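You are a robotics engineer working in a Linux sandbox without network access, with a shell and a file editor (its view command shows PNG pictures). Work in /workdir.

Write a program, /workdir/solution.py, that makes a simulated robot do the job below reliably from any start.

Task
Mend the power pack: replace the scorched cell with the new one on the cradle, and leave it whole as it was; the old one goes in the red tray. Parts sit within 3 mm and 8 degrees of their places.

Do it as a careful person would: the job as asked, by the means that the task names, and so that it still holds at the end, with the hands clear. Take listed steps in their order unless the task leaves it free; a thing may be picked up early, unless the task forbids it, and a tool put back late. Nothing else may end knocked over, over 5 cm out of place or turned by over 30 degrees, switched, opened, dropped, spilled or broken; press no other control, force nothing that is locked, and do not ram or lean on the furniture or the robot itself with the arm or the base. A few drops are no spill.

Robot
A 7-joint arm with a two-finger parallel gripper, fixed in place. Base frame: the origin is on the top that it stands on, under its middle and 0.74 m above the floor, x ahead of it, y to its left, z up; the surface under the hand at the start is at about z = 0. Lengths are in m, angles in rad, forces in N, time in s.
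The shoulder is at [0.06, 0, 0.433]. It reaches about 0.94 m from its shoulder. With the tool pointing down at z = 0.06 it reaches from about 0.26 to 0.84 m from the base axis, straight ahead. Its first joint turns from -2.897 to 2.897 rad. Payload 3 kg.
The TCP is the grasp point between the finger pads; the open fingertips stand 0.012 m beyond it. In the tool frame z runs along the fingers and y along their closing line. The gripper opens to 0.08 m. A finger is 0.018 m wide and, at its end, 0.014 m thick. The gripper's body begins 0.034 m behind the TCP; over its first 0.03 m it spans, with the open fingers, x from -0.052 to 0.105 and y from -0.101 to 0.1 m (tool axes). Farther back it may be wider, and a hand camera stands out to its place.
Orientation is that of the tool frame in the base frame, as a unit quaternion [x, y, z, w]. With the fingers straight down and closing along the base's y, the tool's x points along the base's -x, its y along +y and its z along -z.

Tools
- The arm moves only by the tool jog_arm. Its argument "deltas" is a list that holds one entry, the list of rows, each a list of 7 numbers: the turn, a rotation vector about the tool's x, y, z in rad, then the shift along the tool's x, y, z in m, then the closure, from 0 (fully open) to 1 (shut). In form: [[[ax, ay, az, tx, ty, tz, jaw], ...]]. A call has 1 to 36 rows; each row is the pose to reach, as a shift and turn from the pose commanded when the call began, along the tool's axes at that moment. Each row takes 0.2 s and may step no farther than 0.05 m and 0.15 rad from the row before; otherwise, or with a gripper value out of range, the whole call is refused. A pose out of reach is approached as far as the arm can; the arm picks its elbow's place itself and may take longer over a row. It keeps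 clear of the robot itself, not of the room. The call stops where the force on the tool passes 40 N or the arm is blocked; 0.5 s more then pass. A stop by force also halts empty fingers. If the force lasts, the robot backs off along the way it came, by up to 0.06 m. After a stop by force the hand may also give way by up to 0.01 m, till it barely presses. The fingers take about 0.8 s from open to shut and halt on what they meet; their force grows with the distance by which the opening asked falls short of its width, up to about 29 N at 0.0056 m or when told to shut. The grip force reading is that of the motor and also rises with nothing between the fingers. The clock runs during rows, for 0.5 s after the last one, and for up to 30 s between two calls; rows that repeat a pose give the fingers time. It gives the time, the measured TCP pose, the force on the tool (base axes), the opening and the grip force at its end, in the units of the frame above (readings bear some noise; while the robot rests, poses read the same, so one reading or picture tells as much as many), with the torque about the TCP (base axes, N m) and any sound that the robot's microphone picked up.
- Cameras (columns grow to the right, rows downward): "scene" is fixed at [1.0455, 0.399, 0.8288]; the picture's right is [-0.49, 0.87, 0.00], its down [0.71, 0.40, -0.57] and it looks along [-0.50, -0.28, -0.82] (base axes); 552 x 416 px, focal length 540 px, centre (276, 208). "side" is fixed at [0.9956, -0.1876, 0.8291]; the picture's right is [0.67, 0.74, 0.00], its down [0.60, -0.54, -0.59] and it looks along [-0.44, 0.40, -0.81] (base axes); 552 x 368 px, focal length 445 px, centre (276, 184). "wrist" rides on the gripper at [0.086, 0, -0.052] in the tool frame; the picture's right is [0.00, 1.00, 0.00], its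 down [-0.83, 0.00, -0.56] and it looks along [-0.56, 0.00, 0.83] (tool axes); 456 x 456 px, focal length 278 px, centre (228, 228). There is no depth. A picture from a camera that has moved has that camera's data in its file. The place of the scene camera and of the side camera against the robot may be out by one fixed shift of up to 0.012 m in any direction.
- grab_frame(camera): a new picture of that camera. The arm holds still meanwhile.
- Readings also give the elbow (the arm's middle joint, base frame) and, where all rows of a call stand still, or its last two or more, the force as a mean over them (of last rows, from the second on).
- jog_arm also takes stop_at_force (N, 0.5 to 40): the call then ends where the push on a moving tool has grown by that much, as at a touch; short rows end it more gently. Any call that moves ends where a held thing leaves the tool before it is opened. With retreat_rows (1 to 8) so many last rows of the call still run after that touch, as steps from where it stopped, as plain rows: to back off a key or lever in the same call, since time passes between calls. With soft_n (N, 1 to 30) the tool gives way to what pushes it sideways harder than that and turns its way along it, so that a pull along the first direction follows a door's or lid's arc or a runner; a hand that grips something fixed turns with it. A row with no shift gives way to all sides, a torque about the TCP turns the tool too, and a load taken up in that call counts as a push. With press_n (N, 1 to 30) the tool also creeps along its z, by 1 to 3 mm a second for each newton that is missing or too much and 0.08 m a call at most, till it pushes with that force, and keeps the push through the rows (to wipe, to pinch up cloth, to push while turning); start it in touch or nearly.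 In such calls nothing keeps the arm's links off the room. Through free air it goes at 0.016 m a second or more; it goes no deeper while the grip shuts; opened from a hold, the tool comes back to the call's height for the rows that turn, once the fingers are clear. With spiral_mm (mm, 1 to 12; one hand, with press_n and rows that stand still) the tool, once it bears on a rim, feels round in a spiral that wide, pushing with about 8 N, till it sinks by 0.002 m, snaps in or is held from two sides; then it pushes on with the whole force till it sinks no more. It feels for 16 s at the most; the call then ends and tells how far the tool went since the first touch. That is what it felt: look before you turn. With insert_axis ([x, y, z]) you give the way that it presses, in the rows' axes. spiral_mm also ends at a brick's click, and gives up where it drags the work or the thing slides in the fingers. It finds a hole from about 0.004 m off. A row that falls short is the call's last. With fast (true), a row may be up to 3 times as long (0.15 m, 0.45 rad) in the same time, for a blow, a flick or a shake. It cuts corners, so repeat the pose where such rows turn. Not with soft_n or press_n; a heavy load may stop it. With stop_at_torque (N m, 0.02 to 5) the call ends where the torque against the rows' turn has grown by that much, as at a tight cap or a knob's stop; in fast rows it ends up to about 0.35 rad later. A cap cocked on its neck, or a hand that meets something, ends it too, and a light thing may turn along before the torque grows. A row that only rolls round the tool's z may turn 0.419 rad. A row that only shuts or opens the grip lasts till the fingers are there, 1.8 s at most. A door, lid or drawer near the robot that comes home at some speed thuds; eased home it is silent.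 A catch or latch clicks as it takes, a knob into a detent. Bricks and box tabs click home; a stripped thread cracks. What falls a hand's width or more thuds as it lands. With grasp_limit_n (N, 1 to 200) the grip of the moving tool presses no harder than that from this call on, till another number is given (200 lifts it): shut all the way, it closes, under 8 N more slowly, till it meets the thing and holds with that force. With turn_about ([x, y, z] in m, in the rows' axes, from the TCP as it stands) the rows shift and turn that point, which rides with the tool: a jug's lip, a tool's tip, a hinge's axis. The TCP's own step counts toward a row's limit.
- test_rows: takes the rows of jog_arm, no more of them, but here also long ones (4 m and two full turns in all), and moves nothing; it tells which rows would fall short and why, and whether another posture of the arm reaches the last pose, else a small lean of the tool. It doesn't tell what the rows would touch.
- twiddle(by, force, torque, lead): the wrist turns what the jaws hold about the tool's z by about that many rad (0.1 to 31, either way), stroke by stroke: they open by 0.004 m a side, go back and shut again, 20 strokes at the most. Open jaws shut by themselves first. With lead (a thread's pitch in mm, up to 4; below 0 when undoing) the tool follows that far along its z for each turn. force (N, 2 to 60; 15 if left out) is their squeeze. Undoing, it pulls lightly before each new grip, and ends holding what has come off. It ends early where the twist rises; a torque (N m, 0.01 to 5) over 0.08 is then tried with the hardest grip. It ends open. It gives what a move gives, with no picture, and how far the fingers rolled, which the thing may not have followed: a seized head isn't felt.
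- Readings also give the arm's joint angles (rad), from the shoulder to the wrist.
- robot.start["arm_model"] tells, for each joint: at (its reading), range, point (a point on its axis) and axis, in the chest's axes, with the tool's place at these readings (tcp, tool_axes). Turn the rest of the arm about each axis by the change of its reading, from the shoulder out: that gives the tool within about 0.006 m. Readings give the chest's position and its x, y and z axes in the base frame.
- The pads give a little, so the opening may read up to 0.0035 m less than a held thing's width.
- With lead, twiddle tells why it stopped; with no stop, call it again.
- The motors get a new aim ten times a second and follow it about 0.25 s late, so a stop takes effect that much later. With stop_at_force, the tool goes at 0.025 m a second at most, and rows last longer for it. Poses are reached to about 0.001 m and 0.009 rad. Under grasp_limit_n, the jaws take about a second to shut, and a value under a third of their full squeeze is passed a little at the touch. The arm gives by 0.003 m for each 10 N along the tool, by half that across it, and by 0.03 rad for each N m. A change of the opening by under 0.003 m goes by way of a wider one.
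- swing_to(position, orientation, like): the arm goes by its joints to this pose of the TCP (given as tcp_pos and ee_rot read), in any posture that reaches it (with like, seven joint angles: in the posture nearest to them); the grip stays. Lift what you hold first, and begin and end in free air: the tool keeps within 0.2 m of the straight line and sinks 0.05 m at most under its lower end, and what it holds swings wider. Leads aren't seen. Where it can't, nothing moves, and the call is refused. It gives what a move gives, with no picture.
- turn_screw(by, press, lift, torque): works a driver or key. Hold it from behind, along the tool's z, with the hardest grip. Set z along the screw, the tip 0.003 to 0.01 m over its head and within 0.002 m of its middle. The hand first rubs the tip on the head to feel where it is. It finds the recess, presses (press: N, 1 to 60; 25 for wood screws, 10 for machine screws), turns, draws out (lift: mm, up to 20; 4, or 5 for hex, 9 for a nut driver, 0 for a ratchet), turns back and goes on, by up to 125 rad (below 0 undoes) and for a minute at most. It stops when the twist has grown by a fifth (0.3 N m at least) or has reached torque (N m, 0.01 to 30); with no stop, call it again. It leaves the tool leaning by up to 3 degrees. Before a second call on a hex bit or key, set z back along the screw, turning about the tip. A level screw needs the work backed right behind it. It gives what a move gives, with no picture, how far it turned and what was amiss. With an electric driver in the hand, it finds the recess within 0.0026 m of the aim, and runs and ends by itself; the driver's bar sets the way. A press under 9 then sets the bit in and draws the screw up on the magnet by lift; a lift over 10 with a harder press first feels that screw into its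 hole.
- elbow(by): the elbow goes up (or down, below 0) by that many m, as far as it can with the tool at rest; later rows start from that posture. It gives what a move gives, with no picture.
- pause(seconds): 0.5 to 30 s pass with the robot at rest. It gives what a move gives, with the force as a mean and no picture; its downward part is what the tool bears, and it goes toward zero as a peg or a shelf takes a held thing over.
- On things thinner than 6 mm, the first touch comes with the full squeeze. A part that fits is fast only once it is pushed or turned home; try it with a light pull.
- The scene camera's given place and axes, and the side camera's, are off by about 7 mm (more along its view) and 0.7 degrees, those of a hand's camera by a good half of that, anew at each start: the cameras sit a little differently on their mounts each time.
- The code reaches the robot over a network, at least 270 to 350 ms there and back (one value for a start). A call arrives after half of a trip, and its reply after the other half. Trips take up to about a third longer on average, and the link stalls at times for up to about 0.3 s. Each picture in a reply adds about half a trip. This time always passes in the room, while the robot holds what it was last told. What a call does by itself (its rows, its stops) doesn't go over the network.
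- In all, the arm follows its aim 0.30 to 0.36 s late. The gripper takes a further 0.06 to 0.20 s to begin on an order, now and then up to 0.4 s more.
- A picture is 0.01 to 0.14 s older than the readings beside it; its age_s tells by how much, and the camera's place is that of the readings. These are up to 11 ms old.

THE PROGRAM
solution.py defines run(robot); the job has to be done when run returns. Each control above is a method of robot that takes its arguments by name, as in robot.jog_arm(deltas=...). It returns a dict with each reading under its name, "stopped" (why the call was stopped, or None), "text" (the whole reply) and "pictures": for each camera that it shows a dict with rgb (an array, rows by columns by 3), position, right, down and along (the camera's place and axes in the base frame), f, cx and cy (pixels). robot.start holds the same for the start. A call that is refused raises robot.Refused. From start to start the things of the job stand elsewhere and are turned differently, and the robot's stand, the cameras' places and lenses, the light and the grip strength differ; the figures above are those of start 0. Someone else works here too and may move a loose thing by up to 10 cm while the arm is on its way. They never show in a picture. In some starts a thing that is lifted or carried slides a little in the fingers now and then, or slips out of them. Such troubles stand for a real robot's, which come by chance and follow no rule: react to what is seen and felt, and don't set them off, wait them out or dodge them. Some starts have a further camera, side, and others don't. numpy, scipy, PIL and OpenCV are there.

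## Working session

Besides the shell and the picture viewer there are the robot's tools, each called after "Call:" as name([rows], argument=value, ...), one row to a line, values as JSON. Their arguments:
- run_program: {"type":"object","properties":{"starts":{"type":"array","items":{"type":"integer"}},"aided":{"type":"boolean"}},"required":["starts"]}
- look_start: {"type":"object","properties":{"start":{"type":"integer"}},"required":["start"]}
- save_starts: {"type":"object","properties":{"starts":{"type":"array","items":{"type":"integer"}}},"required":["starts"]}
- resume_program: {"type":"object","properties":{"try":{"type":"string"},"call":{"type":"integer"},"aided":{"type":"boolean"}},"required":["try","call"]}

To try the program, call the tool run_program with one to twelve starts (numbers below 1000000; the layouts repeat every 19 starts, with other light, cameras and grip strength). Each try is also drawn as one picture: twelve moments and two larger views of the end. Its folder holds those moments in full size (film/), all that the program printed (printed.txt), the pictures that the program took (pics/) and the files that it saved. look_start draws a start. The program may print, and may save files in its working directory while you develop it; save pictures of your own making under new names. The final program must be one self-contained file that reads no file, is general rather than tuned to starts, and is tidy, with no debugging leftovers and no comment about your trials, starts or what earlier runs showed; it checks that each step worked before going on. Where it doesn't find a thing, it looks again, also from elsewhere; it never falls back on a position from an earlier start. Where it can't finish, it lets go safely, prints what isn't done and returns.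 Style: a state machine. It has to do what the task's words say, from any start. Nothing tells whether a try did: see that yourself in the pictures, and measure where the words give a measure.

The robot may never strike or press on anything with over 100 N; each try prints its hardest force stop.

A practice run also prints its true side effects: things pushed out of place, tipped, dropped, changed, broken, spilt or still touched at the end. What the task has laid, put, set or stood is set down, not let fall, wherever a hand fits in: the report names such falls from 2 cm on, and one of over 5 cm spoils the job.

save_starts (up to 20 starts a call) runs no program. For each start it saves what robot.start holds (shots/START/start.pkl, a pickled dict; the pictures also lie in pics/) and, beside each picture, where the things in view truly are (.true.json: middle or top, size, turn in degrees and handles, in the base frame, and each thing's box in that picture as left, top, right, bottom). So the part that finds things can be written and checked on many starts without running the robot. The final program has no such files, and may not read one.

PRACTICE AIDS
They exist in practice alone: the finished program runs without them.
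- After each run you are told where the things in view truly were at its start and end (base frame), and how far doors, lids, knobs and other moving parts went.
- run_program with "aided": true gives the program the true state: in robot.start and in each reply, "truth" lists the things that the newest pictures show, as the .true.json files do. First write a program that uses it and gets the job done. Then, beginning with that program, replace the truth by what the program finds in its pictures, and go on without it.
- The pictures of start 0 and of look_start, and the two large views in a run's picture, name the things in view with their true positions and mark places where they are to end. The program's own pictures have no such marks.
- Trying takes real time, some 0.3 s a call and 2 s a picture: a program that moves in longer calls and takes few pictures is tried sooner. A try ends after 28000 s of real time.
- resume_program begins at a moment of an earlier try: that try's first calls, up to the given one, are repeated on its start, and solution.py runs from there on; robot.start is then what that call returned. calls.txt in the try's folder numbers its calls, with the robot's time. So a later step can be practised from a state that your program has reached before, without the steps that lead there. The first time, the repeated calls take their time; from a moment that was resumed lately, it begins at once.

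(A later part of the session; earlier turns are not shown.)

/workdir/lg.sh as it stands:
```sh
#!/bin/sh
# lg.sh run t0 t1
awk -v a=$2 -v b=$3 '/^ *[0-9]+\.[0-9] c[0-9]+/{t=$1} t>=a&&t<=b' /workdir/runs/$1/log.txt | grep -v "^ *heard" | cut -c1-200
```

```bash
cd /workdir; cat src/e_bench.py; ./lg.sh 055_start132 60 200 | head -90
```

```text
# ------------------------------------------------------------------------------------------- bench

class Thing:
    """Something on the bench, and where it was last seen."""

    def __init__(self, name, shape, place=None):
        self.name, self.shape, self.place = name, shape, place


# How each kind of part is handled. It is gripped across its y, where the fingers read its width, with
# the TCP over its middle by rise. faces are the ways in which it can lie, the best first. It goes
# into its seat in stages, pausing at the given heights.
Kind = namedtuple('Kind', 'name shape material width rise faces stages snaps')
UPRIGHT, ON_END, UPSIDE_DOWN = np.eye(4), pose(pitch=-math.pi / 2), pose(pitch=math.pi)
BAR_FACES = (UPRIGHT, pose(roll=math.pi / 2), DOWN)
CLIP_FACES = (UPRIGHT, ON_END, ON_END @ pose(yaw=math.pi / 2), UPSIDE_DOWN)
KINDS = {kind.name: kind for kind in (
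    Kind('cover', COVER, 'black', 0.0396, 0.006, BAR_FACES, (0.007,), True),
    Kind('clip', CLIP, 'steel', 0.0285, 0.0075, CLIP_FACES, (0.024, 0.012, 0.006), True),
    Kind('board', BOARD, 'green', 0.0155, 0.0075, BAR_FACES, (0.007,), False),
    Kind('retainer', RETAINER, 'cream', 0.0233, 0.0083, BAR_FACES, (0.009,), False),
    Kind('new cell', NEW_CELL, 'purple', 0.0174, 0.0075, (UPRIGHT,), (0.02,), False),
    Kind('scorched cell', OLD_CELL, 'red', 0.0174, 0.0075, (UPRIGHT,), (), False))}
ROOM = 0.018                # how much wider than a part the fingers open
LEANS = (-0.42, 0.85)       # how far the hand can pitch with its fingertips on the table


class Part(Thing):
    """A thing that the hand moves. seat is its pose in the pack, spot its first choice on the table."""

    def __init__(self, name, seat, spot, at='seat'):
        self.kind = KINDS[name]
        super().__init__(name, self.kind.shape, seat)
        self.seat, self.spot = seat, spot
        self.at = at                # 'seat', 'aside', 'tray', or None if it is in no proper place
        self.face = UPRIGHT         # the way in which it lies
        self.held = None            # its pose in the tool's frame while it is held
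        self.poor_holds = []        # such poses that were tried in vain
        self.leads = []             # places to look at if it is not known just how it lies
        self.is_cell, self.is_bar = name.endswith('cell'), self.kind.faces is BAR_FACES

    def points(self):
        return lattice(self.shape.low, self.shape.high, 0.012)

    def extent(self, lying):
        """The low and the high corner of the room that it takes up when it is turned this way."""
        turned = apply(lying, self.shape.corners)
        return turned.min(0), turned.max(0)

    def resting(self, frame, face):
        """Its pose when it lies on this face on the table, with a frame's place and heading."""
        return at_height(level(frame), -self.extent(face)[0][2]) @ face

    def ways_to_lie(self):
        """Pairs of a face and a turn near it: a bar may lie propped up askew, a small part at any heading."""
        if self.is_bar:
            return [(pose(roll=round(step / 3) * math.pi / 2), pose(roll=step * math.pi / 6)) for step in range(12)]
        turns = np.radians(range(0, 360, 180 if self.is_cell else 30))
        return [(face, pose(yaw=turn) @ face) for face in self.kind.faces for turn in turns]

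    def waist(self, lying):
        """The corners of the boxes that make up its middle, when it is turned this way."""
        return apply(lying, np.vstack([corners(b.low, b.high) for b in self.shape.hull if b.low[0] < 0 < b.high[0]]))

    def span(self, face):
        """What the fingers read when they hold it across the y of this face."""
        return self.kind.width if abs(face[1, 1]) > 0.99 else np.ptp(self.waist(face)[:, 1]) - 0.0004

    @property
    def width(self):
        return self.span(self.face)

    def laying(self, held):
        """The best face that the hand can lay it on with this hold: rank, face, and the turn to let go in.

        The turn may fall short of the face by as much as the part will then topple by itself.
        """
        for rank, face in enumerate(self.kind.faces):
            for variant in (face, HALF_TURN @ face @ HALF_TURN):
                up = held[:3, :3] @ variant[2, :3]
                needed = math.atan2(up[0], -up[2])
                pitch = np.clip(needed, *LEANS)
                if math.hypot(needed - pitch, up[1]) < 0.45:
                    turn = DOWN @ pose(pitch=pitch) @ pose(0, 0, 0, *vector(held)[3:])
                    return rank, variant, pose(yaw=-heading(turn @ inv(variant))) @ turn
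        turn = DOWN @ pose(0, 0, 0, *vector(held)[3:])
        return len(self.kind.faces), turn, turn

    def tipping(self, place):
        """How a fingertip on its upper left edge rolls a bar over: the tool's way, and the bar's new pose.

        The cover on its side is pressed down after a short arc, so that its foot skids back under it.
        """
        frame = at_height(level(place), 0)
        _, edge, top = self.waist(inv(frame) @ place).max(0)
        lap, sweep = (0.005, 0.5) if self.name == 'cover' and place[2, 2] > -0.5 else (0.003 + top / 8, 1.3)
        way = [(edge - lap + (top + 0.001) * math.sin(angle), top * math.cos(angle) + 0.002 * math.sin(angle))
               for angle in np.linspace(0, sweep, 3 + round(10 * sweep))]
        end, low = way[-1][0] + 0.004, 0.27 * top + 0.002
        way += list(np.linspace(way[-1], (end, low), 2 + round(abs(way[-1][1] - low) / 0.0025))[1:])
        way += [(end + clear, low) for clear in (0.003, 0.007, 0.012)]
        return ([frame @ pose(0, y - self.kind.width / 2 - ROOM / 2, z + 0.012) @ DOWN for y, z in way],
                frame @ pose(0, end - top, roll=-math.pi / 2) @ inv(frame @ pose(0, edge)) @ place)


class Bench:
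    """The pack's surroundings: where the table is bare, and what the hand has to keep clear of."""

    def __init__(self, pack, views):
        self.pack, self.things = pack, []
        self.doubtful = []          # places on the table where something unseen may lie
        self.ground = ground = Ground(pack, 0.6, 0.01)
        self.bare = ground.evidence(views, 'table', 0) > 0.5
        strip = lattice((-0.2, 0.1, 0), (0.1, 0.3, 0), 0.01)
        room = {side: ground.lookup(self.bare, apply(pack, strip * (1, side, 1))).mean()
                for side in (-1, 1)}
        self.side = max(room, key=room.get)
        self.tall = self.carve(views)
        free_side = self.side * apply(inv(pack), ground.points)[:, 1] > -0.06
        under_arm = norm(ground.points[:, :2] - SHOULDER, axis=1) < 0.22
        self.tall[(free_side | under_arm).reshape(ground.shape)] = 0

    def carve(self, views):
        """Bounds on the height of things: the air is free where a view sees the table through it."""
        heights = np.full(len(self.ground.points), 0.3, 'f4')
        for view in views:
            flat = sum(view.likeness(material) for material in ('table', 'red', 'blue', 'purple'))
            flat = cv2.erode(cv2.medianBlur(flat, 5), np.ones((3, 3)))
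            for height in np.arange(0, 0.3, 0.01):
                free = view.read(flat, self.ground.points + (0, 0, height)) > 0.6
                heights[free] = np.minimum(heights[free], height)
        return cv2.morphologyEx(heights.reshape(self.ground.shape), cv2.MORPH_CLOSE, np.ones((3, 3)))

    def admit(self, tool, opening):
        """Take note that the hand has room at this pose."""
        points = apply(tool, hand_points(opening))
        column, row = self.ground.cells(points)
        bounds = np.full(self.tall.shape, 1, 'f4')
        np.minimum.at(bounds, (row, column), np.maximum(points[:, 2] - 0.007, 0))
        self.tall = np.minimum(self.tall, cv2.erode(bounds, np.ones((3, 3))))

    def tops(self, points, margin, skip=()):
        """The height of whatever stands within a margin of each point."""
        tops = self.ground.lookup(self.tall, points).astype(float)
        for thing in self.things:
            if thing in skip or thing.place is None:
                continue
            upright = at_height(level(thing.place), 0)
            local = apply(inv(upright), points)[:, :2]
            for solid in thing.shape.hull:
                box_corners = apply(inv(upright) @ thing.place, corners(solid.low, solid.high))
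                low, high = box_corners.min(0), box_corners.max(0)
                over = ((local > low[:2] - margin) & (local < high[:2] + margin)).all(1)
                tops[over] = np.maximum(tops[over], high[2])
        return tops

    def depths(self, tools, body, margin, skip=(), floor=0.0):
        """How far points that ride with the tool reach into things, at each of the tool's poses."""
        points = np.vstack([apply(tool, body) for tool in tools])
        tops = self.tops(points, margin, skip)
        depths = np.where(tops > max(floor, 0), tops, floor) - points[:, 2]
        return depths.reshape(len(tools), -1).max(1)

    def lifts(self, tools, opening, load=None):
        """How much higher each tool pose has to be for the hand and its load to pass freely."""
        body = hand_points(opening)
        if load:
            body = np.vstack([body, apply(load.held, load.points())])
        return np.maximum(self.depths(tools, body, 0.012, [load], 0.014) + 0.006, 0)

    def cleared(self, tool, opening, load=None):
        """The nearest pose over this one that is free and in reach."""
        for _ in range(2):
            tool = within_reach(raised(tool, self.lifts([tool], opening, load)[0]))
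        return tool

    def aside(self, tool, x):
        """The tool moved, without turning, to this x on the pack's free side."""
        moved = tool.copy()
        moved[:2, 3] = apply(self.pack, (x, self.side * 0.06, 0))[:2]
        return moved

    def route(self, start, goal, opening, load=None):
        """The lowest free way, direct or by the free side, that rises and sinks only once."""
        here, there = (apply(inv(self.pack), end[:3, 3])[0] for end in (start, goal))
        turn = [self.aside(start, there), self.aside(goal, there)]
        ways = []
        for detour in ([], turn, [self.aside(start, here), *turn]):
            if not all(wrist_allows(stop) and slack(stop) > 0 for stop in detour):
                continue
            stops = [start, *detour, goal]
            path = [start] + [within_reach(tool) for leg in zip(stops, stops[1:])
                              for tool in line(*leg, 0.02 if load else 0.04)]
            needs = np.array([tool[2, 3] for tool in path]) + self.lifts(path, opening, load)
            needs = np.max([needs, np.r_[needs[1:], 0], np.r_[0, needs[:-1]]], 0)
            heights = np.minimum(np.maximum.accumulate(needs), np.maximum.accumulate(needs[::-1])[::-1])
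            ways.append((heights.max() + 0.001 * len(path), [*map(at_height, path, heights)]))
        path = min(ways, key=lambda way: way[0])[1]
        stops = [start, *map(within_reach, [path[0], *path, path[-1]]), goal]
        return [tool for leg in zip(stops, stops[1:]) for tool in line(*leg, 0.045)]

    def guesses(self, part, lead):
        """Faces and poses that a part may lie in at a lead: on what is under most of it, or under its middle."""
        for face, lying in part.ways_to_lie():
            guess = part.resting(lead, lying)
            tops = np.minimum(self.tops(apply(guess, part.points()), 0, [part]), 0.046)
            broad, high = np.median(tops), tops[abs(part.points()[:, 0]) < 0.04].max()
            for height in (broad, high) if high > broad + 0.008 else (broad,):
                yield face, raised(guess, height)

    def is_free(self, part, place, margin):
        """Whether the table is bare under a part at this place, and for a margin round it."""
        frame = at_height(level(place @ inv(part.face)), 0)
        outline = apply(inv(frame) @ place, part.shape.corners)[:, :2]
        points = apply(frame, lattice((*outline.min(0) - margin, 0), (*outline.max(0) + margin, 0), 0.01))
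        return self.ground.lookup(self.bare, points).mean() > 0.97 and not self.tops(points, 0, [part]).any()

    def rolls(self, part, place, margin):
        """The ways with room to roll a fallen bar towards upright: the tool's poses, and the bar's new one."""
        hand, rolls = hand_points(part.kind.width + ROOM), []
        for flip, turn in itertools.product((UPRIGHT, HALF_TURN), repeat=2):
            way, tipped = part.tipping(place @ flip)
            ends = [way[0] @ turn, way[-1] @ turn]
            if (tipped[2, 2] > place[2, 2] + 0.5 and all(wrist_allows(end) and slack(end) > 0.005 for end in ends)
                    and self.is_free(part, tipped, margin) and self.depths(ends, hand, margin / 2, [part], -1).max() < 0):
                rolls.append(([tool @ turn for tool in way], tipped @ flip))
        return sorted(rolls, key=lambda roll: abs(wrist_turn(roll[0][0]) + 0.8))

    def spots(self, part, lying, shun):
        """Poses on the free side for a part turned this way: the best first, those near shunned places last."""
        low, high = part.extent(lying)
        shunned = apply(inv(self.pack), [place[:3, 3] for place in (shun, *self.doubtful)])[:, :2] * (1, self.side)
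        for x, y, _ in sorted(lattice((-0.24, 0.06, 0), (0.16, 0.3, 0), 0.01), key=lambda point: (
                (abs(point[:2] - shunned) < high[:2] + 0.065).all(1).sum(), norm(point[:2] - part.spot))):
            yield self.pack @ pose(x, self.side * y, -low[2]) @ lying
  65.0 c32 recover cover aside
  66.5 c33 search cover aside
      last (0.0 -12.0 75.0 | 0 -0 -0)
      leads (18.0 -6.0 0.0 | 0 0 0) (-87.0 -6.0 0.0 | 0 0 0) (0.0 -12.0 17.0 | 0 0 0) (123.0 -6.0 0.0 | 0 0 0) (0.0 -28.0 32.0 | 0 0 -0)
  78.2 c39 identify cover aside
      fit#17 0.66 moved[-18.2 -15.3 -9.2 243.3 -9.7 22.7] (-0.2 -14.6 45.1 | 767 -16 20) true-est[0.2 -2.2 -3.2 yaw -0.6 tilt 46]
      fit#17 0.63 moved[-14.2 7.2 -2.4 -85.7 -44.6 -17.5] (3.8 -13.2 34.4 | 3055 27 -68) true-est[-3.9 -3.6 7.5 yaw -0.8 tilt 46]
      fit#17 0.79 moved[-1.5 21.3 0.3 -233.6 0.3 -0.3] (16.5 -16.4 43.2 | -2328 -0 -1) true-est[-16.5 -0.5 -1.3 yaw 0.1 tilt 46]
      fit#17 0.95 moved[0.6 -2.7 -0.5 30.3 6.6 -23.7] (0.4 -16.3 42.9 | 797 0 0) true-est[-0.4 -0.6 -0.9 yaw 0.0 tilt 46]
      fit#17 0.85 moved[1.2 -1.8 3.0 134.4 -21.5 -1.8] (1.0 -15.6 41.7 | 2472 -3 5) true-est[-1.0 -1.3 0.2 yaw 0.1 tilt 46]
      fit#17 0.95 moved[0.6 2.7 0.5 30.2 -6.6 23.7] (0.4 -16.3 42.9 | -2344 -0 0) true-est[-0.4 -0.6 -0.9 yaw 0.0 tilt 46]
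      fit#17 0.85 moved[1.2 1.8 -3.0 134.8 21.6 1.8] (1.1 -15.6 41.7 | -669 -4 -2) true-est[-1.1 -1.3 0.2 yaw 0.1 tilt 46]
      fit#17 0.78 moved[-5.9 -0.3 -1.2 -45.3 -1.1 1.0] (-105.5 -15.7 41.8 | 752 -1 1) true-est[105.5 -1.2 0.1 yaw 0.1 tilt 46]
      fit#17 0.78 moved[-12.4 -0.0 -0.1 1.3 -1.8 0.0] (-87.0 -16.2 42.8 | 799 -2 -1) true-est[87.0 -0.5 -0.9 yaw 0.1 tilt 46]
      fit#17 0.81 moved[9.3 0.0 0.0 2.1 -1.5 0.4] (-40.3 -16.3 42.9 | 799 -1 -0) true-est[40.3 -0.6 -1.0 yaw 0.1 tilt 46]
      fit#17 0.82 moved[10.2 0.0 0.1 1.4 -1.0 0.2] (-14.4 -16.3 42.9 | 799 -1 -0) true-est[14.4 -0.6 -1.0 yaw 0.1 tilt 46]
      fit#17 0.95 moved[0.0 0.0 -0.0 -0.2 0.0 -0.0] (0.4 -16.3 42.9 | 797 0 0) true-est[-0.4 -0.6 -0.9 yaw 0.0 tilt 46]
      fit#17 0.77 moved[-7.5 0.1 0.0 -2.8 0.1 -0.0] (17.9 -16.3 42.9 | 794 0 0) true-est[-17.9 -0.6 -1.0 yaw 0.0 tilt 46]
      fit#17 0.70 moved[5.2 -0.2 -1.0 -49.9 -1.6 0.7] (55.6 -15.7 42.1 | 747 -2 0) true-est[-55.6 -1.2 -0.2 yaw 0.1 tilt 46]
      fit#17 0.66 moved[14.1 0.1 0.1 -2.9 -1.2 1.5] (89.4 -16.3 43.0 | 794 -2 1) true-est[-89.4 -0.6 -1.1 yaw 0.0 tilt 46]
      fit#17 0.67 moved[-5.8 0.1 0.1 0.6 -0.1 1.3] (94.6 -16.3 43.0 | 798 -0 1) true-est[-94.6 -0.5 -1.1 yaw 0.0 tilt 46]
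NOTE cover lies (-1.1 -17.7 42.0 | 0 0 1) tilt 46 [0.015, 0.068] -> next_step true-est[-0.4 -0.6 -0.9 yaw 0.0 tilt 46]
  93.9 c46 locate cover aside
      test_rows short None
      q jog_arm [1.21, 0.44, -0.31, 2.53, -1.18, 0.72, 1.25] elbow [0.16, 0.18, 0.69]
      fit#18 0.99 moved[0.4 -0.9 0.9 -0.0 0.7 0.7] (0.7 -17.5 42.9 | 797 1 1) true-est[-0.7 0.6 -0.9 yaw -0.0 tilt 46]
 104.7 c48 grasp cover aside
      test_rows short None
      touch 6 at 1.1 0.6 30.6 from goal
Setback: the fingers met something over the cover.
 111.6 c50 recover cover aside
 114.9 c52 identify cover aside
      fit#21 0.69 moved[-0.5 4.8 7.9 92.1 0.9 -1.7] (0.2 -12.7 39.9 | 92 1 -1) true-est[-0.2 -1.4 1.0 yaw 0.1 tilt 41]
      fit#21 0.97 moved[-0.2 4.1 0.1 181.8 -0.2 -1.8] (0.5 -14.0 41.9 | 705 1 -1) true-est[-0.5 -0.0 -0.9 yaw 0.1 tilt 41]
      fit#21 0.74 moved[12.5 5.4 -1.1 -230.2 0.5 -3.1] (13.3 -13.8 44.9 | 817 3 -1) true-est[-13.3 -0.2 -4.0 yaw 0.1 tilt 41]
      fit#21 0.86 moved[-0.2 -4.3 -1.6 190.5 -2.6 -0.1] (0.5 -14.0 37.9 | 2285 -0 -2) true-est[-0.5 -0.1 3.0 yaw 0.1 tilt 41]
      fit#21 0.74 moved[-3.8 -0.6 -6.3 -69.6 -2.7 0.3] (-3.1 -13.8 44.9 | 2548 0 -3) true-est[3.1 -0.2 -4.0 yaw 0.1 tilt 41]
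      fit#21 0.65 moved[1.3 -2.3 -8.3 -194.6 1.4 1.1] (2.1 -15.2 40.3 | 2947 0 2) true-est[-2.1 1.2 0.6 yaw 0.0 tilt 41]
      fit#21 0.97 moved[-0.2 -4.1 -0.1 181.8 0.2 1.8] (0.5 -14.0 41.9 | -2436 1 1) true-est[-0.5 -0.0 -0.9 yaw 0.1 tilt 41]
      fit#21 0.82 moved[-0.9 -5.0 1.4 -236.0 3.1 -0.9] (-0.1 -13.8 44.4 | -2330 -0 -3) true-est[0.1 -0.2 -3.5 yaw 0.1 tilt 41]
      fit#21 0.86 moved[-0.2 4.3 1.6 190.5 2.6 0.1] (0.5 -14.0 37.9 | -857 2 -0) true-est[-0.5 -0.1 3.0 yaw 0.1 tilt 41]
      fit#21 0.77 moved[-0.4 0.7 6.2 -70.0 1.6 -1.0] (0.4 -13.8 44.8 | -594 1 -0) true-est[-0.4 -0.2 -3.9 yaw 0.1 tilt 41]
      fit#21 0.97 moved[0.0 0.0 0.0 0.1 -0.0 -0.0] (0.5 -14.0 41.9 | 705 1 -1) true-est[-0.5 -0.0 -0.9 yaw 0.1 tilt 41]
      fit#21 0.82 moved[1.3 -0.1 -0.0 155.7 0.0 1.0] (1.8 -13.9 41.8 | 2432 -1 -1) true-est[-1.8 -0.1 -0.9 yaw 0.1 tilt 41]
      fit#21 0.97 moved[0.0 -0.0 -0.0 0.1 0.0 0.0] (0.5 -14.0 41.9 | -2436 1 1) true-est[-0.5 -0.0 -0.9 yaw 0.1 tilt 41]
      fit#21 0.83 moved[1.3 0.1 0.0 155.5 -0.1 -1.1] (1.8 -13.9 41.8 | -710 0 -1) true-est[-1.8 -0.1 -0.9 yaw 0.1 tilt 41]
      fit#21 0.75 moved[1.6 -0.0 -0.3 -9.7 -4.3 1.4] (-97.9 -13.8 41.7 | 696 -4 -1) true-est[97.9 -0.0 -0.8 yaw 0.2 tilt 41]
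      fit#21 0.75 moved[-17.4 -0.0 -0.3 -9.2 -4.1 1.4] (-91.9 -13.8 41.7 | 696 -4 -1) true-est[91.9 -0.1 -0.8 yaw 0.2 tilt 41]
      fit#21 0.79 moved[1.6 0.0 -0.1 -5.1 -2.0 0.3] (-47.9 -13.9 41.9 | 700 -1 -1) true-est[47.9 -0.1 -1.0 yaw 0.1 tilt 41]
      fit#21 0.77 moved[-5.0 0.0 -0.0 -4.7 -1.1 -0.1] (-29.5 -13.9 41.9 | 701 -0 -1) true-est[29.5 -0.1 -1.0 yaw 0.1 tilt 41]
      fit#21 0.97 moved[0.0 0.0 -0.0 -0.1 0.0 0.0] (0.5 -14.0 41.9 | 705 1 -1) true-est[-0.5 -0.0 -0.9 yaw 0.1 tilt 41]
      fit#21 0.78 moved[-13.2 0.0 0.0 -1.8 0.4 0.0] (12.3 -14.0 41.9 | 704 1 -1) true-est[-12.3 -0.0 -1.0 yaw 0.1 tilt 41]
      fit#21 0.76 moved[-19.8 0.0 0.1 -0.3 0.7 -0.1] (30.7 -14.0 41.9 | 705 1 -1) true-est[-30.7 -0.0 -1.0 yaw 0.1 tilt 41]
      fit#21 0.73 moved[9.5 0.0 0.0 -1.2 1.1 -0.4] (85.0 -14.0 41.8 | 704 2 -1) true-est[-85.0 -0.0 -0.9 yaw 0.1 tilt 41]
      fit#21 0.70 moved[-0.7 0.0 0.0 0.3 1.1 -0.7] (99.8 -14.0 41.8 | 706 2 -1) true-est[-99.8 -0.0 -0.9 yaw 0.1 tilt 41]
 127.0 c58 locate cover aside
      test_rows short None
      fit#22 0.99 moved[0.6 -0.9 0.7 -0.0 0.9 1.1] (1.1 -15.1 41.9 | 705 1 1) true-est[-1.1 1.1 -0.9 yaw 0.0 tilt 41]
 137.4 c60 grasp cover aside
      test_rows short None
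      touch 6 at -0.1 -0.5 27.5 from goal
Setback: the fingers met something over the cover.
 144.7 c62 recover cover aside
 147.8 c64 identify cover aside
      fit#25 0.68 moved[-0.4 1.9 7.8 57.5 0.3 -1.3] (0.6 -13.2 39.8 | 57 0 -0) true-est[0.1 -1.6 1.1 yaw 0.1 tilt 42]
      fit#25 0.99 moved[-0.7 1.6 1.6 205.4 0.5 -1.6] (0.4 -14.5 42.0 | 729 1 -1) true-est[0.3 -0.2 -1.0 yaw 0.1 tilt 42]
      fit#25 0.89 moved[-1.0 2.1 0.3 -279.4 -2.4 2.8] (0.0 -14.3 42.8 | 768 -3 2) true-est[0.7 -0.4 -1.9 yaw 0.0 tilt 42]
      fit#25 0.86 moved[-0.4 0.5 -1.1 363.1 -1.6 0.3] (0.6 -14.4 41.8 | 2458 -0 -1) true-est[0.1 -0.3 -0.9 yaw 0.1 tilt 42]
      fit#25 0.78 moved[-0.9 1.6 -4.7 -64.8 -0.5 0.6] (0.2 -14.1 44.5 | 2553 0 -0) true-est[0.5 -0.6 -3.6 yaw 0.1 tilt 42]
      fit#25 0.63 moved[1.0 0.5 -8.3 -211.5 1.5 0.7] (2.0 -15.6 40.3 | 2930 0 2) true-est[-1.3 0.8 0.6 yaw 0.0 tilt 42]
      fit#25 0.99 moved[-0.7 -1.6 -1.6 205.4 -0.5 1.5] (0.4 -14.5 42.0 | -2413 1 1) true-est[0.3 -0.2 -1.0 yaw 0.1 tilt 42]
      fit#25 0.90 moved[-1.0 -2.0 -0.3 -283.3 2.2 -2.6] (0.1 -14.3 42.7 | -2378 -3 -4) true-est[0.6 -0.4 -1.8 yaw 0.0 tilt 42]
      fit#25 0.62 moved[14.1 -8.5 0.5 -89.3 1.3 0.1] (15.1 -14.6 43.5 | -1660 0 -0) true-est[-14.4 -0.1 -2.6 yaw 0.1 tilt 42]
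      fit#25 0.85 moved[-0.7 2.7 -0.7 220.5 1.6 0.1] (0.4 -14.3 38.2 | -827 1 0) true-est[0.3 -0.4 2.7 yaw 0.1 tilt 42]
      fit#25 0.78 moved[-0.9 -1.6 4.7 -64.8 0.5 -0.6] (0.2 -14.1 44.5 | -588 0 0) true-est[0.5 -0.6 -3.6 yaw 0.1 tilt 42]
      fit#25 0.99 moved[-0.0 0.0 -0.0 -0.0 -0.0 0.0] (0.4 -14.5 42.0 | 729 1 -1) true-est[0.3 -0.2 -1.0 yaw 0.1 tilt 42]
      fit#25 0.85 moved[-0.6 -0.1 0.0 160.3 0.2 0.8] (-0.2 -14.4 41.9 | 2460 -0 -1) true-est[0.9 -0.3 -1.0 yaw 0.1 tilt 42]
      fit#25 0.99 moved[-0.0 -0.0 0.0 -0.0 0.0 -0.0] (0.4 -14.5 42.0 | -2413 1 1) true-est[0.3 -0.2 -1.0 yaw 0.1 tilt 42]
      fit#25 0.87 moved[1.2 0.1 -0.0 158.8 -0.2 -0.8] (1.6 -14.5 41.9 | -683 1 -0) true-est[-0.8 -0.3 -1.0 yaw 0.1 tilt 42]
      fit#25 0.78 moved[4.9 -0.0 -0.2 -4.1 -1.4 -0.0] (-94.7 -14.4 41.9 | 725 -0 -1) true-est[95.5 -0.2 -1.0 yaw 0.1 tilt 42]
      fit#25 0.77 moved[-17.4 -0.0 -0.2 -3.9 -1.7 -0.2] (-92.0 -14.4 41.9 | 725 -0 -1) true-est[92.7 -0.3 -1.0 yaw 0.1 tilt 42]
      fit#25 0.79 moved[-6.1 -0.0 -0.1 -3.5 -0.8 -0.2] (-55.7 -14.4 41.9 | 725 1 -1) true-est[56.5 -0.3 -1.0 yaw 0.1 tilt 42]
      fit#25 0.80 moved[7.7 -0.0 -0.1 -2.8 -0.7 0.0] (-16.9 -14.5 41.9 | 726 1 -1) true-est[17.6 -0.3 -1.0 yaw 0.1 tilt 42]
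      fit#25 0.99 moved[-0.0 0.0 -0.0 -0.1 -0.0 0.0] (0.4 -14.5 42.0 | 729 1 -1) true-est[0.3 -0.2 -1.0 yaw 0.1 tilt 42]
      fit#25 0.86 moved[-22.5 0.1 0.2 -1.4 3.5 -2.5] (2.9 -14.5 42.2 | 728 5 -2) true-est[-2.2 -0.2 -1.2 yaw 0.0 tilt 42]
      fit#25 0.74 moved[6.0 -0.0 -0.0 -1.6 -0.1 0.2] (56.4 -14.5 41.9 | 727 1 -0) true-est[-55.6 -0.2 -0.9 yaw 0.1 tilt 42]
      fit#25 0.73 moved[11.7 -0.0 -0.0 -0.7 -0.2 0.1] (87.1 -14.5 41.8 | 728 1 -1) true-est[-86.4 -0.2 -0.9 yaw 0.1 tilt 42]
      fit#25 0.72 moved[-7.4 -0.0 -0.0 -0.7 -0.2 -0.0] (93.0 -14.5 41.8 | 728 1 -1) true-est[-92.3 -0.2 -0.9 yaw 0.1 tilt 42]
 159.6 c70 locate cover aside
      test_rows short None
```

```bash
cd /workdir; cat src/a_head.py src/b_models.py src/d_arm.py
```

```text
"""Mend the power pack: open it, swap the scorched cell for the new one, and close it again.

The hand camera finds each part by fitting a wire model of it to the edges in the pictures, on the
table and again between the fingers. A state machine works through a list of moves (part, goal).

Poses are 4 x 4 matrices. A part's frame has its origin in the part's middle, x along the pack and z
up; a cell's x points to its red end. The pack's frame lies on the table under the pack's middle.
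"""
import contextlib
import itertools
import math
from collections import namedtuple
from operator import itemgetter

import cv2
import numpy as np
from numpy.linalg import inv, norm
from scipy.optimize import least_squares
from scipy.spatial.transform import Rotation


# ---------------------------------------------------------------------------------------- geometry

def pose(x=0.0, y=0.0, z=0.0, roll=0.0, pitch=0.0, yaw=0.0):
    """A shift, and a turn given as a rotation vector."""
    matrix = np.eye(4)
    matrix[:3, :3] = cv2.Rodrigues(np.array([roll, pitch, yaw], float))[0]
    matrix[:3, 3] = x, y, z
    return matrix


def frame_of(origin, axes):
    """The pose with this origin and these x, y and z axes."""
    return pose(*origin, *Rotation.from_matrix(np.transpose(axes)).as_rotvec())


def vector(matrix):
    """The six numbers that pose() makes this matrix from."""
    return np.r_[matrix[:3, 3], Rotation.from_matrix(matrix[:3, :3]).as_rotvec()]


def apply(matrix, points):
    return np.asarray(points) @ matrix[:3, :3].T + matrix[:3, 3]


def raised(matrix, by):
    return pose(z=by) @ matrix


def at_height(matrix, z):
    return raised(matrix, z - matrix[2, 3])


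def heading(matrix):
    """The direction of a frame's x axis on the table."""
    return math.atan2(matrix[1, 0], matrix[0, 0])


def bank(matrix):
    """How far a frame is rolled about its x axis."""
    return math.atan2(matrix[2, 1], matrix[2, 2])


def level(matrix):
    """The upright frame with the same place and heading."""
    return pose(*matrix[:3, 3], yaw=heading(matrix))


def wrap(angle):
    return (angle + math.pi) % (2 * math.pi) - math.pi


def blend(start, end, share):
    """The pose that lies this share of the straight way from start to end."""
    return start @ pose(*share * vector(inv(start) @ end))


def corners(low, high):
    return np.array(list(itertools.product(*zip(low, high))))


def lattice(low, high, step):
    """Points that fill a box, its faces included."""
    spans = [np.linspace(a, b, math.ceil((b - a) / step) + 1) for a, b in zip(low, high)]
    return np.stack(np.meshgrid(*spans, indexing='ij'), -1).reshape(-1, 3)


def ramp(value, zero, one):
    return np.clip((value - zero) / (one - zero), 0, 1)


X_AXIS = np.array([1.0, 0, 0])
DOWN = pose(roll=math.pi)       # the tool in the frame of an upright part that it holds
HALF_TURN = pose(yaw=math.pi)


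# ------------------------------------------------------------------------------------- wire models

# How much a pixel looks like a material, from its log brightness and its log red-to-blue and
# green-to-magenta ratios, all three less those of the table.
MATERIALS = {
    'table': lambda light, warm, green: (ramp(warm, -0.075, -0.045) * ramp(warm, 0.22, 0.15)
                                         * ramp(abs(green), 0.07, 0.04) * ramp(light, -1.4, -1.1)),
    'black': lambda light, warm, green: (ramp(light, -0.55, -0.9) * ramp(abs(warm + 0.2), 0.4, 0.25)
                                         * ramp(abs(green), 0.25, 0.15)),
    'steel': lambda light, warm, green: (ramp(warm, -0.05, -0.12) * ramp(warm, -0.4, -0.3)
                                         * ramp(light, -1.1, -0.7) * ramp(abs(green), 0.2, 0.1)),
    'cream': lambda light, warm, green: (ramp(warm, -0.03, -0.08) * ramp(warm, -0.21, -0.16)
                                         * ramp(light, -0.8, -0.4)),
    'blue': lambda light, warm, green: ramp(warm, -0.45, -0.7) * ramp(green, -0.25, -0.15),
    'green': lambda light, warm, green: ramp(green, 0.12, 0.3),
    'purple': lambda light, warm, green: ramp(green, -0.14, -0.24) * ramp(warm, 0.0, -0.2),
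    'red': lambda light, warm, green: ramp(green, -0.15, -0.28) * ramp(warm, 0.2, 0.45),
    'any': lambda light, warm, green: np.ones_like(light),
}

Box = namedtuple('Box', 'low high material')
EDGE = np.dtype([('point', 'f8', 3), ('span', 'f8', 3), ('faces', 'f8', (2, 3)), ('crease', '?'),
                 ('material', 'U6')])


def box(x, y, z, material='any'):
    """A box from its ranges in mm; a single number is a half width about zero."""
    ranges = np.array([(-r, r) if np.isscalar(r) else sorted(r) for r in (x, y, z)]) / 1000
    return Box(ranges[:, 0], ranges[:, 1], material)


def box_edges(solid, others):
    """Samples on a box's edges, but not where another box of the same material goes on flush."""
    unit, edges = np.eye(3), []
    for axis, sides in itertools.product(range(3), itertools.product((-1, 1), repeat=2)):
        faces = [side * unit[(axis + 1 + i) % 3] for i, side in enumerate(sides)]
        corner = np.where(faces[0] + faces[1] > 0, solid.high, solid.low)
        length = solid.high[axis] - solid.low[axis]
        count = int(min(length / 0.0025, 12 + length / 0.008))
        for step in range(count):
            point = corner + unit[axis] * length * (0.05 + 0.9 * (step + 0.5) / count)
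            beside = point + 1e-4 * np.outer((1, -1), faces[0] - faces[1])
            if not any(((beside > o.low) & (beside < o.high)).all(1).any()
                       for o in others if o.material == solid.material):
                edges.append((point, unit[axis] * length / count, faces, solid.material != 'black',
                              solid.material))
    return edges


def outward(angle):
    return np.array([0, math.cos(angle), math.sin(angle)])


def rod_edges(start, end, radius, material):
    """Samples on the outline of a rod along x, from sizes in mm."""
    half = math.pi / 24
    return [((x * X_AXIS + radius * outward(angle)) / 1000, 0.003 * X_AXIS,
             (outward(angle - half), outward(angle + half)), False, material)
            for angle in np.arange(24) * 2 * half
            for x in np.linspace(start + 2, end - 2, round((end - start) / 3.3))]


def ring_edges(x, radius, kind):
    """Samples on a circle round x, from sizes in mm: a rod's rounded end, a band on it, or a disc."""
    edges, cap = [], math.copysign(1, x) * X_AXIS
    for angle in np.arange(24) * math.pi / 12:
        out = outward(angle)
        faces = {'end': (out, cap), 'band': (out, out), 'disc': (cap, cap)}[kind]
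        edges.append(((x * X_AXIS + radius * out) / 1000, radius * math.pi / 12000 * np.cross(X_AXIS, out),
                      faces, kind != 'end', 'any'))
    return edges


def placed(frame, edges):
    turn = frame[:3, :3].T
    return [(apply(frame, point), span @ turn, np.array(faces) @ turn, *rest)
            for point, span, faces, *rest in edges]


class Shape:
    """Edge samples to look for in a picture, and the boxes that hide what lies behind them."""

    def __init__(self, boxes, edges=(), cores=()):
        self.boxes = [*boxes, *cores]
        self.edges = np.array([e for b in boxes for e in box_edges(b, boxes)] + list(edges), EDGE)
        self.low = self.edges['point'].min(0)
        self.high = self.edges['point'].max(0)
        self.hull = list(boxes) or [Box(self.low, self.high, 'any')]
        self.corners = corners(self.low, self.high)

    def buries(self, points, depth):
        """Which points lie at least this deep inside it."""
        return np.any([((points > b.low + depth) & (points < b.high - depth)).all(1) for b in self.boxes], 0)


def hidden(eye, points, boxes):
    """Which points a box hides from the eye."""
    result = np.zeros(len(points), bool)
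    ray = points - eye + 1e-12
    for solid in boxes:
        first, second = (solid.low + 2e-4 - eye) / ray, (solid.high - 2e-4 - eye) / ray
        enter, leave = np.minimum(first, second).max(1), np.maximum(first, second).min(1)
        result |= (enter < leave) & (enter < 1) & (leave > 0)
    return result


def finger_boxes(opening):
    """The fingers in the tool's frame."""
    half = opening * 500
    return [b for side in (-1, 1) for b in (
        box(11, (side * (half + 0.5), side * (half + 18)), (-13, 13)),
        box(11, (side * (half + 7), side * (half + 30)), (-28, -4)),
        box(17, (side * (half + 3), side * (half + 36)), (-50, -24)))]


def cell_shape(wrapper):
    rings = ((-32.7, 9.4, 'end'), (30.9, 9.4, 'end'), (20, 9.4, 'band'), (30.5, 9.4, 'band'),
             (-33.2, 7, 'disc'), (32.4, 4.1, 'disc'))
    return Shape([], rod_edges(-32, 20, 9.4, wrapper) + rod_edges(20, 30.5, 9.4, 'red')
                 + [edge for ring in rings for edge in ring_edges(*ring)], cores=[box((-32, 30), 6.3, 6.3)])


def board_boxes(floor):
    """The green board with its connector, chips and solder pads, lying at this height in mm."""
    top = floor + 1.8
    return [box(55, 8, (floor, top), 'green'), box(13, 7, (top, floor + 10), 'black'),
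            *[box((end * near, end * far), half, (top, top + height), material)
              for end in (-1, 1) for near, far, half, height, material in (
                  (22, 30, 4, 1.2, 'black'), (37.2, 43.2, 4, 1.2, 'black'), (47.6, 53.6, 5, 0.5, 'any'))]]


HOLDER_BOXES = [box(185, 37.5, (0, 12), 'steel'), box(166, 24, (12, 15), 'black'),
                box((160, 180), 15, (15, 20), 'blue'), box((-160, -180), 15, (15, 20), 'blue')]
SCREW_HEADS = [edge for x in (-0.172, 0.172)
               for edge in placed(pose(x, pitch=-math.pi / 2), ring_edges(24.5, 5, 'disc'))]
HOLDER = Shape(HOLDER_BOXES, SCREW_HEADS)
CLOSED_PACK = Shape(HOLDER_BOXES + [box(151, 20, (15, 49), 'black')], SCREW_HEADS)
COVER = Shape([box(151, 20, 17, 'black')])
CLIP = Shape([box(9, 14.5, (10.3, 11.5), 'steel'), box(9, (13.3, 14.5), (-11.5, 10.3), 'steel'),
              box(9, (-13.3, -14.5), (-11.5, 10.3), 'steel')])
RETAINER_BOXES = [box(147, 12.25, 4.5, 'cream'), *(box((end * 56, end * 58), (side * 3, side * 10.5), (4.5, 8))
                                                   for end in (-1, 1) for side in (-1, 1))]
HOLLOW_RIM = [(point, span, [(0, 0, -1)] * 2, True, 'any')
              for point, span, faces, *_ in box_edges(box(144.8, 10.05, 4.5), []) if np.sum(faces, 0)[2] < 0]
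BARE_RETAINER = Shape(RETAINER_BOXES, HOLLOW_RIM)
RETAINER = Shape(RETAINER_BOXES + board_boxes(4.5))
BOARD = Shape(board_boxes(-5))
BAYS = Shape([box(149, 10, (15, 33))])
STAND = Shape([box((-225, 132), (-140, 220), (75, 100))])      # the plate that the arm stands on
TRAY = Shape([box(70, 60, (0, 22), 'red')])
NEW_CELL, OLD_CELL = cell_shape('purple'), cell_shape('any')


# --------------------------------------------------------------------------------------------- arm

SHOULDER = np.array([0.06, 0.0])
FULL_OPENING = 0.08
PLAIN_POSTURE = np.array([0, -0.25, 0, 2.5, 0, 0.89, 0])      # joint angles, with the hand high and down


class Trouble(Exception):
    """Something is not where, or not as, it was believed to be."""


class Failure(Exception):
    """The job cannot be finished."""


def radius(place):
    return norm(place[:2, 3] - SHOULDER)


def azimuth(place):
    return math.atan2(*(place[:2, 3] - SHOULDER)[::-1])


def tilt(matrix):
    """The angle between a frame's z axis and the vertical, up or down."""
    return math.acos(min(abs(matrix[2, 2]), 1))


def split(tool):
    """A tool pose as place, lean, and the heading that the last joint reaches without wrapping round."""
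    hinge = np.cross((0, 0, -1), tool[:3, 2])
    lean = hinge / max(norm(hinge), 1e-9) * math.acos(np.clip(-tool[2, 2], -1, 1))
    middle = azimuth(tool) + 1.25 * math.pi
    return np.r_[tool[:3, 3], lean[:2], middle + wrap(heading(pose(0, 0, 0, *-lean) @ tool) - middle)]


def join(values):
    return pose(*values[:5]) @ pose(yaw=values[5]) @ DOWN


def wrist_turn(tool):
    """How far the last joint stands from the middle of its range, in the plain posture."""
    return split(tool)[5] - azimuth(tool) - 1.25 * math.pi


def wrist_allows(tool):
    """Whether the hand may be turned so. Near the base, a wide turn would roll the forearm over."""
    return -2.76 < wrist_turn(tool) < np.interp(radius(tool), (0.3, 0.5), (0.6, 2.76))


def slack(tool):
    """How far the elbow and the wrist stand from their limits, in metres at the hand."""
    lean = math.asin(tool[:2, 2] @ (tool[:2, 3] - SHOULDER) / radius(tool))
    out = radius(tool) - 0.207 * math.sin(lean) - 0.088 * math.cos(lean)
    down = 0.433 - tool[2, 3] + 0.207 * tool[2, 2] + 0.088 * math.sin(lean)
    span = math.hypot(out, down)
    forearm = math.atan2(out, down) - math.acos(min((span ** 2 + 0.0476) / (0.786 * span), 1)) - 0.212
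    return min(span - 0.212, 0.714 - span, 0.2 * (forearm - lean + 0.576), out)


def within_reach(tool):
    """The pose itself, or the nearest one farther out or in that the arm reaches."""
    away = np.array([math.cos(azimuth(tool)), math.sin(azimuth(tool))])
    shifted = (pose(*shift * away) @ tool for shift in sorted(np.arange(-40, 41) * 0.005, key=abs))
    return next((place for place in shifted if slack(place) > 0), tool)


def line(start, end, step=0.04):
    """Tool poses in short steps from start, which is left out, to end."""
    first, last = split(start), split(end)
    count = math.ceil(max(norm((last - first)[:3]) / step, norm((last - first)[3:]) / 0.13, 1))
    return [join(values) for values in np.linspace(first, last, count + 1)[1:]]


def hand_points(opening):
    """Points on the underside of the hand, its camera and its fingers, in the tool's frame."""
    half = opening / 2
    solids = [((-0.035, -0.09, -0.034), (0.035, 0.09, -0.034)),
              ((-0.052, -0.101, -0.043), (0.052, 0.101, -0.043)),
              ((-0.052, -0.101, -0.1), (-0.052, 0.101, -0.07)),
              ((0.04, -0.05, -0.034), (0.105, 0.05, -0.034)),
              ((-0.06, -0.06, -0.16), (0.06, 0.06, -0.16)),
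              ((-0.011, half + 0.03, -0.012), (0.011, half + 0.03, -0.012)),
              ((-0.009, half, 0.012), (0.009, half + 0.014, 0.012))]
    points = np.vstack([lattice(low, high, 0.012) for low, high in solids])
    return np.unique(np.vstack([points, points * (1, -1, 1)]), axis=0)


class Arm:
    """The robot's calls in terms of tool poses, all in the frame that the hand camera reports."""

    def __init__(self, robot):
        self.robot, self.camera = robot, Camera()
        self.offsets = []           # the camera's account of the tool's place less the readings'
        self.sounds = ''
        self.opening = FULL_OPENING if robot.start['width'] > 0.075 else robot.start['width']
        self.note(robot.start)
        self.aim = self.tool
        self.first_view = self.view(robot.start['pictures']['wrist'])

    def note(self, reply):
        self.reading, self.width = np.array(reply['tcp_pos']), reply['width']
        self.tool = pose(*self.reading + (np.mean(self.offsets, 0) if self.offsets else 0))
        self.tool[:3, :3] = Rotation.from_quat(reply['ee_rot']).as_matrix()
        self.joints, self.stopped = np.array(reply['joint angles']), reply['stopped']
        self.sounds += str(reply.get('heard') or '')

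    def view(self, picture, relearn=False):
        view = View(picture, self.camera, self.width, relearn)
        self.offsets.append(view.tool[:3, 3] - self.reading)
        self.tool = view.tool
        return view

    def look(self, relearn=False):
        return self.view(self.robot.grab_frame(camera='wrist')['pictures']['wrist'], relearn)

    def rows(self, path):
        closure = 1 - self.opening / FULL_OPENING
        steps = [vector(inv(self.aim) @ place).tolist() for place in path]
        return [[step[3:] + step[:3] + [closure] for step in steps]]

    def follow(self, path, **options):
        """Run through the poses. True if the run ended early."""
        for first in range(0, len(path), 20):
            part = line(self.aim, path[first], 0.045) + path[first + 1:first + 20]
            self.note(self.robot.jog_arm(deltas=self.rows(part), **options))
            miss = vector(inv(part[-1]) @ self.tool)
            miss = max(norm(miss[:3]), 0.13 * norm(miss[3:]))
            self.aim = self.tool if self.stopped or miss > 0.004 else blend(part[-1], self.tool, 0.3)
            if 'left the tool' in (self.stopped or ''):
                raise Trouble('the part left the fingers')
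            if self.stopped or miss > 0.025:
                return True
        return False

    def travel(self, path, roughly=False):
        """Run through free air, and come to rest at the last pose, or roughly: as near as the arm gets."""
        if self.follow(path + path[-1:]) and (self.stopped or not roughly):
            raise Trouble('the arm did not get through')

    def rise(self, by):
        self.follow(line(self.aim, within_reach(raised(self.aim, by)), 0.02))

    def tool_at(self, joints):
        """The tool's pose at these joint angles."""
        model, tool = self.robot.start['arm_model'], pose(*self.robot.start['chest position'])
        for angle, at, point, axis in zip(joints, model['at'], model['point'], model['axis']):
            tool = tool @ pose(*point, *np.multiply(axis, angle - at)) @ inv(pose(*point))
        return tool @ frame_of(model['tcp'], model['tool_axes'])

    def bent(self, wanted, point):
        """Joint angles near the wanted ones that have the tool about upright and near a point."""
        def errors(joints):
            tool = self.tool_at(joints)
            return np.r_[(tool[:3, 3] - point) * (4, 4, 12), 1.5 * tool[:2, 2], joints - wanted]

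        low, high = np.transpose(self.robot.start['arm_model']['range']) + [[0.03], [-0.03]]
        return least_squares(errors, np.clip(wanted, low, high), bounds=(low, high), ftol=1e-3).x

    def untwist(self, towards):
        """If the arm is far from its plain posture, lead its joints back, high and towards a free place."""
        upper_arm, forearm, wrist = self.joints[2::2]
        if abs(upper_arm) < 1.2 and abs(forearm) < 1.5 and abs(wrist + wrist_turn(self.tool) + 0.8) < 2.5:
            return
        if self.aim[2, 3] < 0.1:
            self.rise(0.12 - self.aim[2, 3])
        start, here, home = self.joints, self.reading, PLAIN_POSTURE + azimuth(towards) * np.eye(7)[0]
        way = self.tool_at(home)[:3, 3] - here
        for share in np.linspace(0, 1, 9)[1:]:
            joints = self.bent(start + (home - start) * share, here + way * (share, share, min(2 * share, 1)))
            tool = self.tool_at(joints)
            with contextlib.suppress(self.robot.Refused):
                self.note(self.robot.swing_to(position=tool[:3, 3].tolist(), like=joints.tolist(),
                                              orientation=Rotation.from_matrix(tool[:3, :3]).as_quat().tolist()))
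                self.aim = self.tool
                if self.stopped:
                    raise Trouble('the arm was stopped in its swing')

    def feel(self, goal, force, step=0.01):
        """Go slowly and straight towards the goal. True if it met something on the way."""
        return self.follow(line(self.aim, goal, step), stop_at_force=force)

    def settle(self, goal, within, tries=4):
        """Close in on a nearby pose until the tool is within so many metres of it, and square."""
        for _ in range(tries):
            miss = vector(inv(goal) @ self.tool)
            if abs(miss * (1, 1, 0.3, 0.03, 0.06, 0.12)).max() < within or self.feel(goal, 8):
                break

    def set_fingers(self, opening, **options):
        self.opening = opening
        self.follow([self.aim] * 3, **options)

    def reaches(self, *goals):
        """Whether the arm gets to these poses, one after the other."""
        if not all(wrist_allows(goal) and slack(goal) > 0 for goal in goals):
            return False
        if all(slack(goal) > 0.015 and radius(goal) > 0.33 and tilt(goal) < 0.35 for goal in goals):
            return True
        way = [within_reach(tool) for tool in line(self.aim, raised(goals[0], 0.05), 0.2)]
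        try:
            reply = self.robot.test_rows(deltas=self.rows([*way[len(way) // 2::4], *goals]))
        except self.robot.Refused:
            return False
        return not reply.get('would fall short')
```

```bash
cd /workdir; grep -E "NOTE|Setback|touch|Stopping" runs/055_start132/log.txt | cut -c1-170 | head -40; ls runs/055_start132 runs/055_start132/pics | head -40; cat dev/inj_base.py; cat dev/ed.py; cat dev/m1.py
```

```text
NOTE inject ('cover', 'aside', 0.0, 0.012, 0.075, 0, 0, 0.0)
Setback: the part left the fingers.
NOTE cover lies (-1.1 -17.7 42.0 | 0 0 1) tilt 46 [0.015, 0.068] -> next_step true-est[-0.4 -0.6 -0.9 yaw 0.0 tilt 46]
      touch 6 at 1.1 0.6 30.6 from goal
Setback: the fingers met something over the cover.
      touch 6 at -0.1 -0.5 27.5 from goal
Setback: the fingers met something over the cover.
      touch 6 at 0.2 -0.7 28.5 from goal
Setback: the fingers met something over the cover.
      touch 6 at 0.1 0.1 29.5 from goal
Setback: the fingers met something over the cover.
      touch 6 at 0.5 -0.2 28.2 from goal
Setback: the fingers met something over the cover.
      touch 6 at 0.9 -0.1 28.5 from goal
Setback: the fingers met something over the cover.
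      touch 6 at -0.0 -0.9 26.6 from goal
Setback: the fingers met something over the cover.
      touch 6 at -0.1 0.2 28.0 from goal
Setback: the fingers met something over the cover.
      touch 6 at 0.1 -0.4 29.0 from goal
Setback: the fingers met something over the cover.
      touch 6 at -0.3 -0.4 27.3 from goal
Setback: the fingers met something over the cover.
      touch 6 at 0.6 -0.7 25.9 from goal
Setback: the fingers met something over the cover.
      touch 6 at -0.1 0.0 28.7 from goal
Setback: the fingers met something over the cover.
      touch 6 at 0.3 0.3 30.7 from goal
Setback: the fingers met something over the cover.
      touch 6 at 0.6 0.2 28.4 from goal
Setback: the fingers met something over the cover.
      touch 6 at 0.4 -0.6 28.8 from goal
Setback: the fingers met something over the cover.
      touch 6 at -0.7 0.2 29.3 from goal
Setback: the fingers met something over the cover.
      touch 6 at -0.4 -0.3 27.3 from goal
Setback: the fingers met something over the cover.
      touch 6 at -0.9 -0.4 27.6 from goal
Setback: the fingers met something over the cover.
      touch 6 at 0.5 -0.7 28.9 from goal
runs/055_start132:
calls.txt
film
film.png
log.pkl
log.txt
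pics
printed.txt
solution.py

runs/055_start132/pics:
000_scene.json
000_scene.png
000_side.json
000_side.png
000_wrist.json
000_wrist.png
002_wrist.json
002_wrist.png
005_wrist.json
005_wrist.png
007_wrist.json
007_wrist.png
010_wrist.json
010_wrist.png
012_wrist.json
012_wrist.png
015_wrist.json
015_wrist.png
018_wrist.json
018_wrist.png
020_wrist.json
020_wrist.png
023_wrist.json
023_wrist.png
026_wrist.json
026_wrist.png
034_wrist.json
034_wrist.png
045_wrist.json
def _main(j, r): j.run()
def _drop(j, x, y, z, roll=0, pitch=0, yaw=0):
    """let the held part fall from a pose over the table"""
    arm, b = j.arm, j.bench
    base = b.pack @ pose(x, b.side * y, z, yaw=yaw)
    j.go(base @ DOWN)
    goal = base @ pose(roll=roll) @ pose(pitch=pitch) @ DOWN
    arm.travel(line(arm.aim, goal), True)
    arm.set_fingers(0.075)
    arm.rise(0.04)
    arm.travel(line(arm.aim, raised(base, 0.04) @ DOWN), True)
    arm.set_fingers(0.0)
    j.part.held = inv(arm.tool) @ base
def _slip(j, share):
    """open the fingers at a share of the way"""
    arm, part = j.arm, j.part
    tool = (part.seat if j.goal == 'seat' else j.table_spot(part) if j.goal == 'aside' else j.tray_spot(part)) @ inv(part.held)
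    path = j.bench.route(arm.aim, j.bench.cleared(tool, arm.opening, part), arm.opening, part)
    if share < 0:    # at a distance from the pack's axis
        k = int(np.argmin([abs(abs((inv(j.bench.pack) @ p)[1, 3]) + share) for p in path]))
    else: k = int(share * (len(path) - 1))
    arm.travel(path[:k + 1]); arm.set_fingers(part.width + 0.02); arm.rise(0.015); arm.set_fingers(0.0)
def _inject(plan):
    f = Job.carry
    def carry(self):
        for e in plan:
            if (self.part.name, self.goal) == e[:2]:
                plan.remove(e); print('NOTE inject', e)
                (_drop if len(e) > 3 else _slip)(self, *e[2:])
                if _SAVE: _save(self, 'job.pkl'); print('NOTE saved at call', _L['calls'])
                if _SAVE == 'stop':
                    for v in self.look_round(self.arm.tool @ self.part.held, 0.2) if not setattr(self.part, 'place', self.arm.tool @ self.part.held) and False else (): pass
                    raise RuntimeError('stop')
                raise Trouble('the part left the fingers')
        return f(self)
    Job.carry = carry
_SAVE = None
def _shift(plan):
    """shift the belief about a part (pack frame) just before it is located"""
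    f = Job.locate
    def locate(self):
        for e in plan:
            if (self.part.name, self.goal) == e[:2]:
                plan.remove(e); print('NOTE shift', e)
                t = self.tray if len(e) > 5 else self.part
                t.place = pose(*self.bench.pack[:3, :3] @ (e[2], e[3], 0)) @ t.place @ pose(yaw=e[4])
        return f(self)
    locate.__name__ = 'locate'
    Job.locate = locate
A,B,C,D,E,F,H=['/workdir/src/'+n for n in 'a_head.py b_models.py c_vision.py d_arm.py e_bench.py f_job.py z_hook.py'.split()]
def sub(path, old, new):
    s = open(path).read()
    assert s.count(old) == 1, (s.count(old), path, old)
    open(path, 'w').write(s.replace(old, new))
def between(path, first, last, new):
    """replace from the start of `first` up to (not including) `last`"""
    s = open(path).read(); i = s.index(first); j = s.index(last, i + 1)
    open(path, 'w').write(s[:i] + new + s[j:])
from core import *
import sys
ims=[]
for a in sys.argv[1:]:
    run,ns=a.split(':')
    L=load_run(run,900)
    for n in ns.split(','):
        e=[e for e in L['log'] if e['n']==int(n)][0]
        im=cv2.imread(e['file']); im=(255*(im/255.)**0.7).astype('u1')
        cv2.putText(im,f"{run[4:]} #{n} {e['state']} {e['part']}",(5,15),0,0.5,(0,255,255),1); ims.append(im)
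sheet(ims,3)
```

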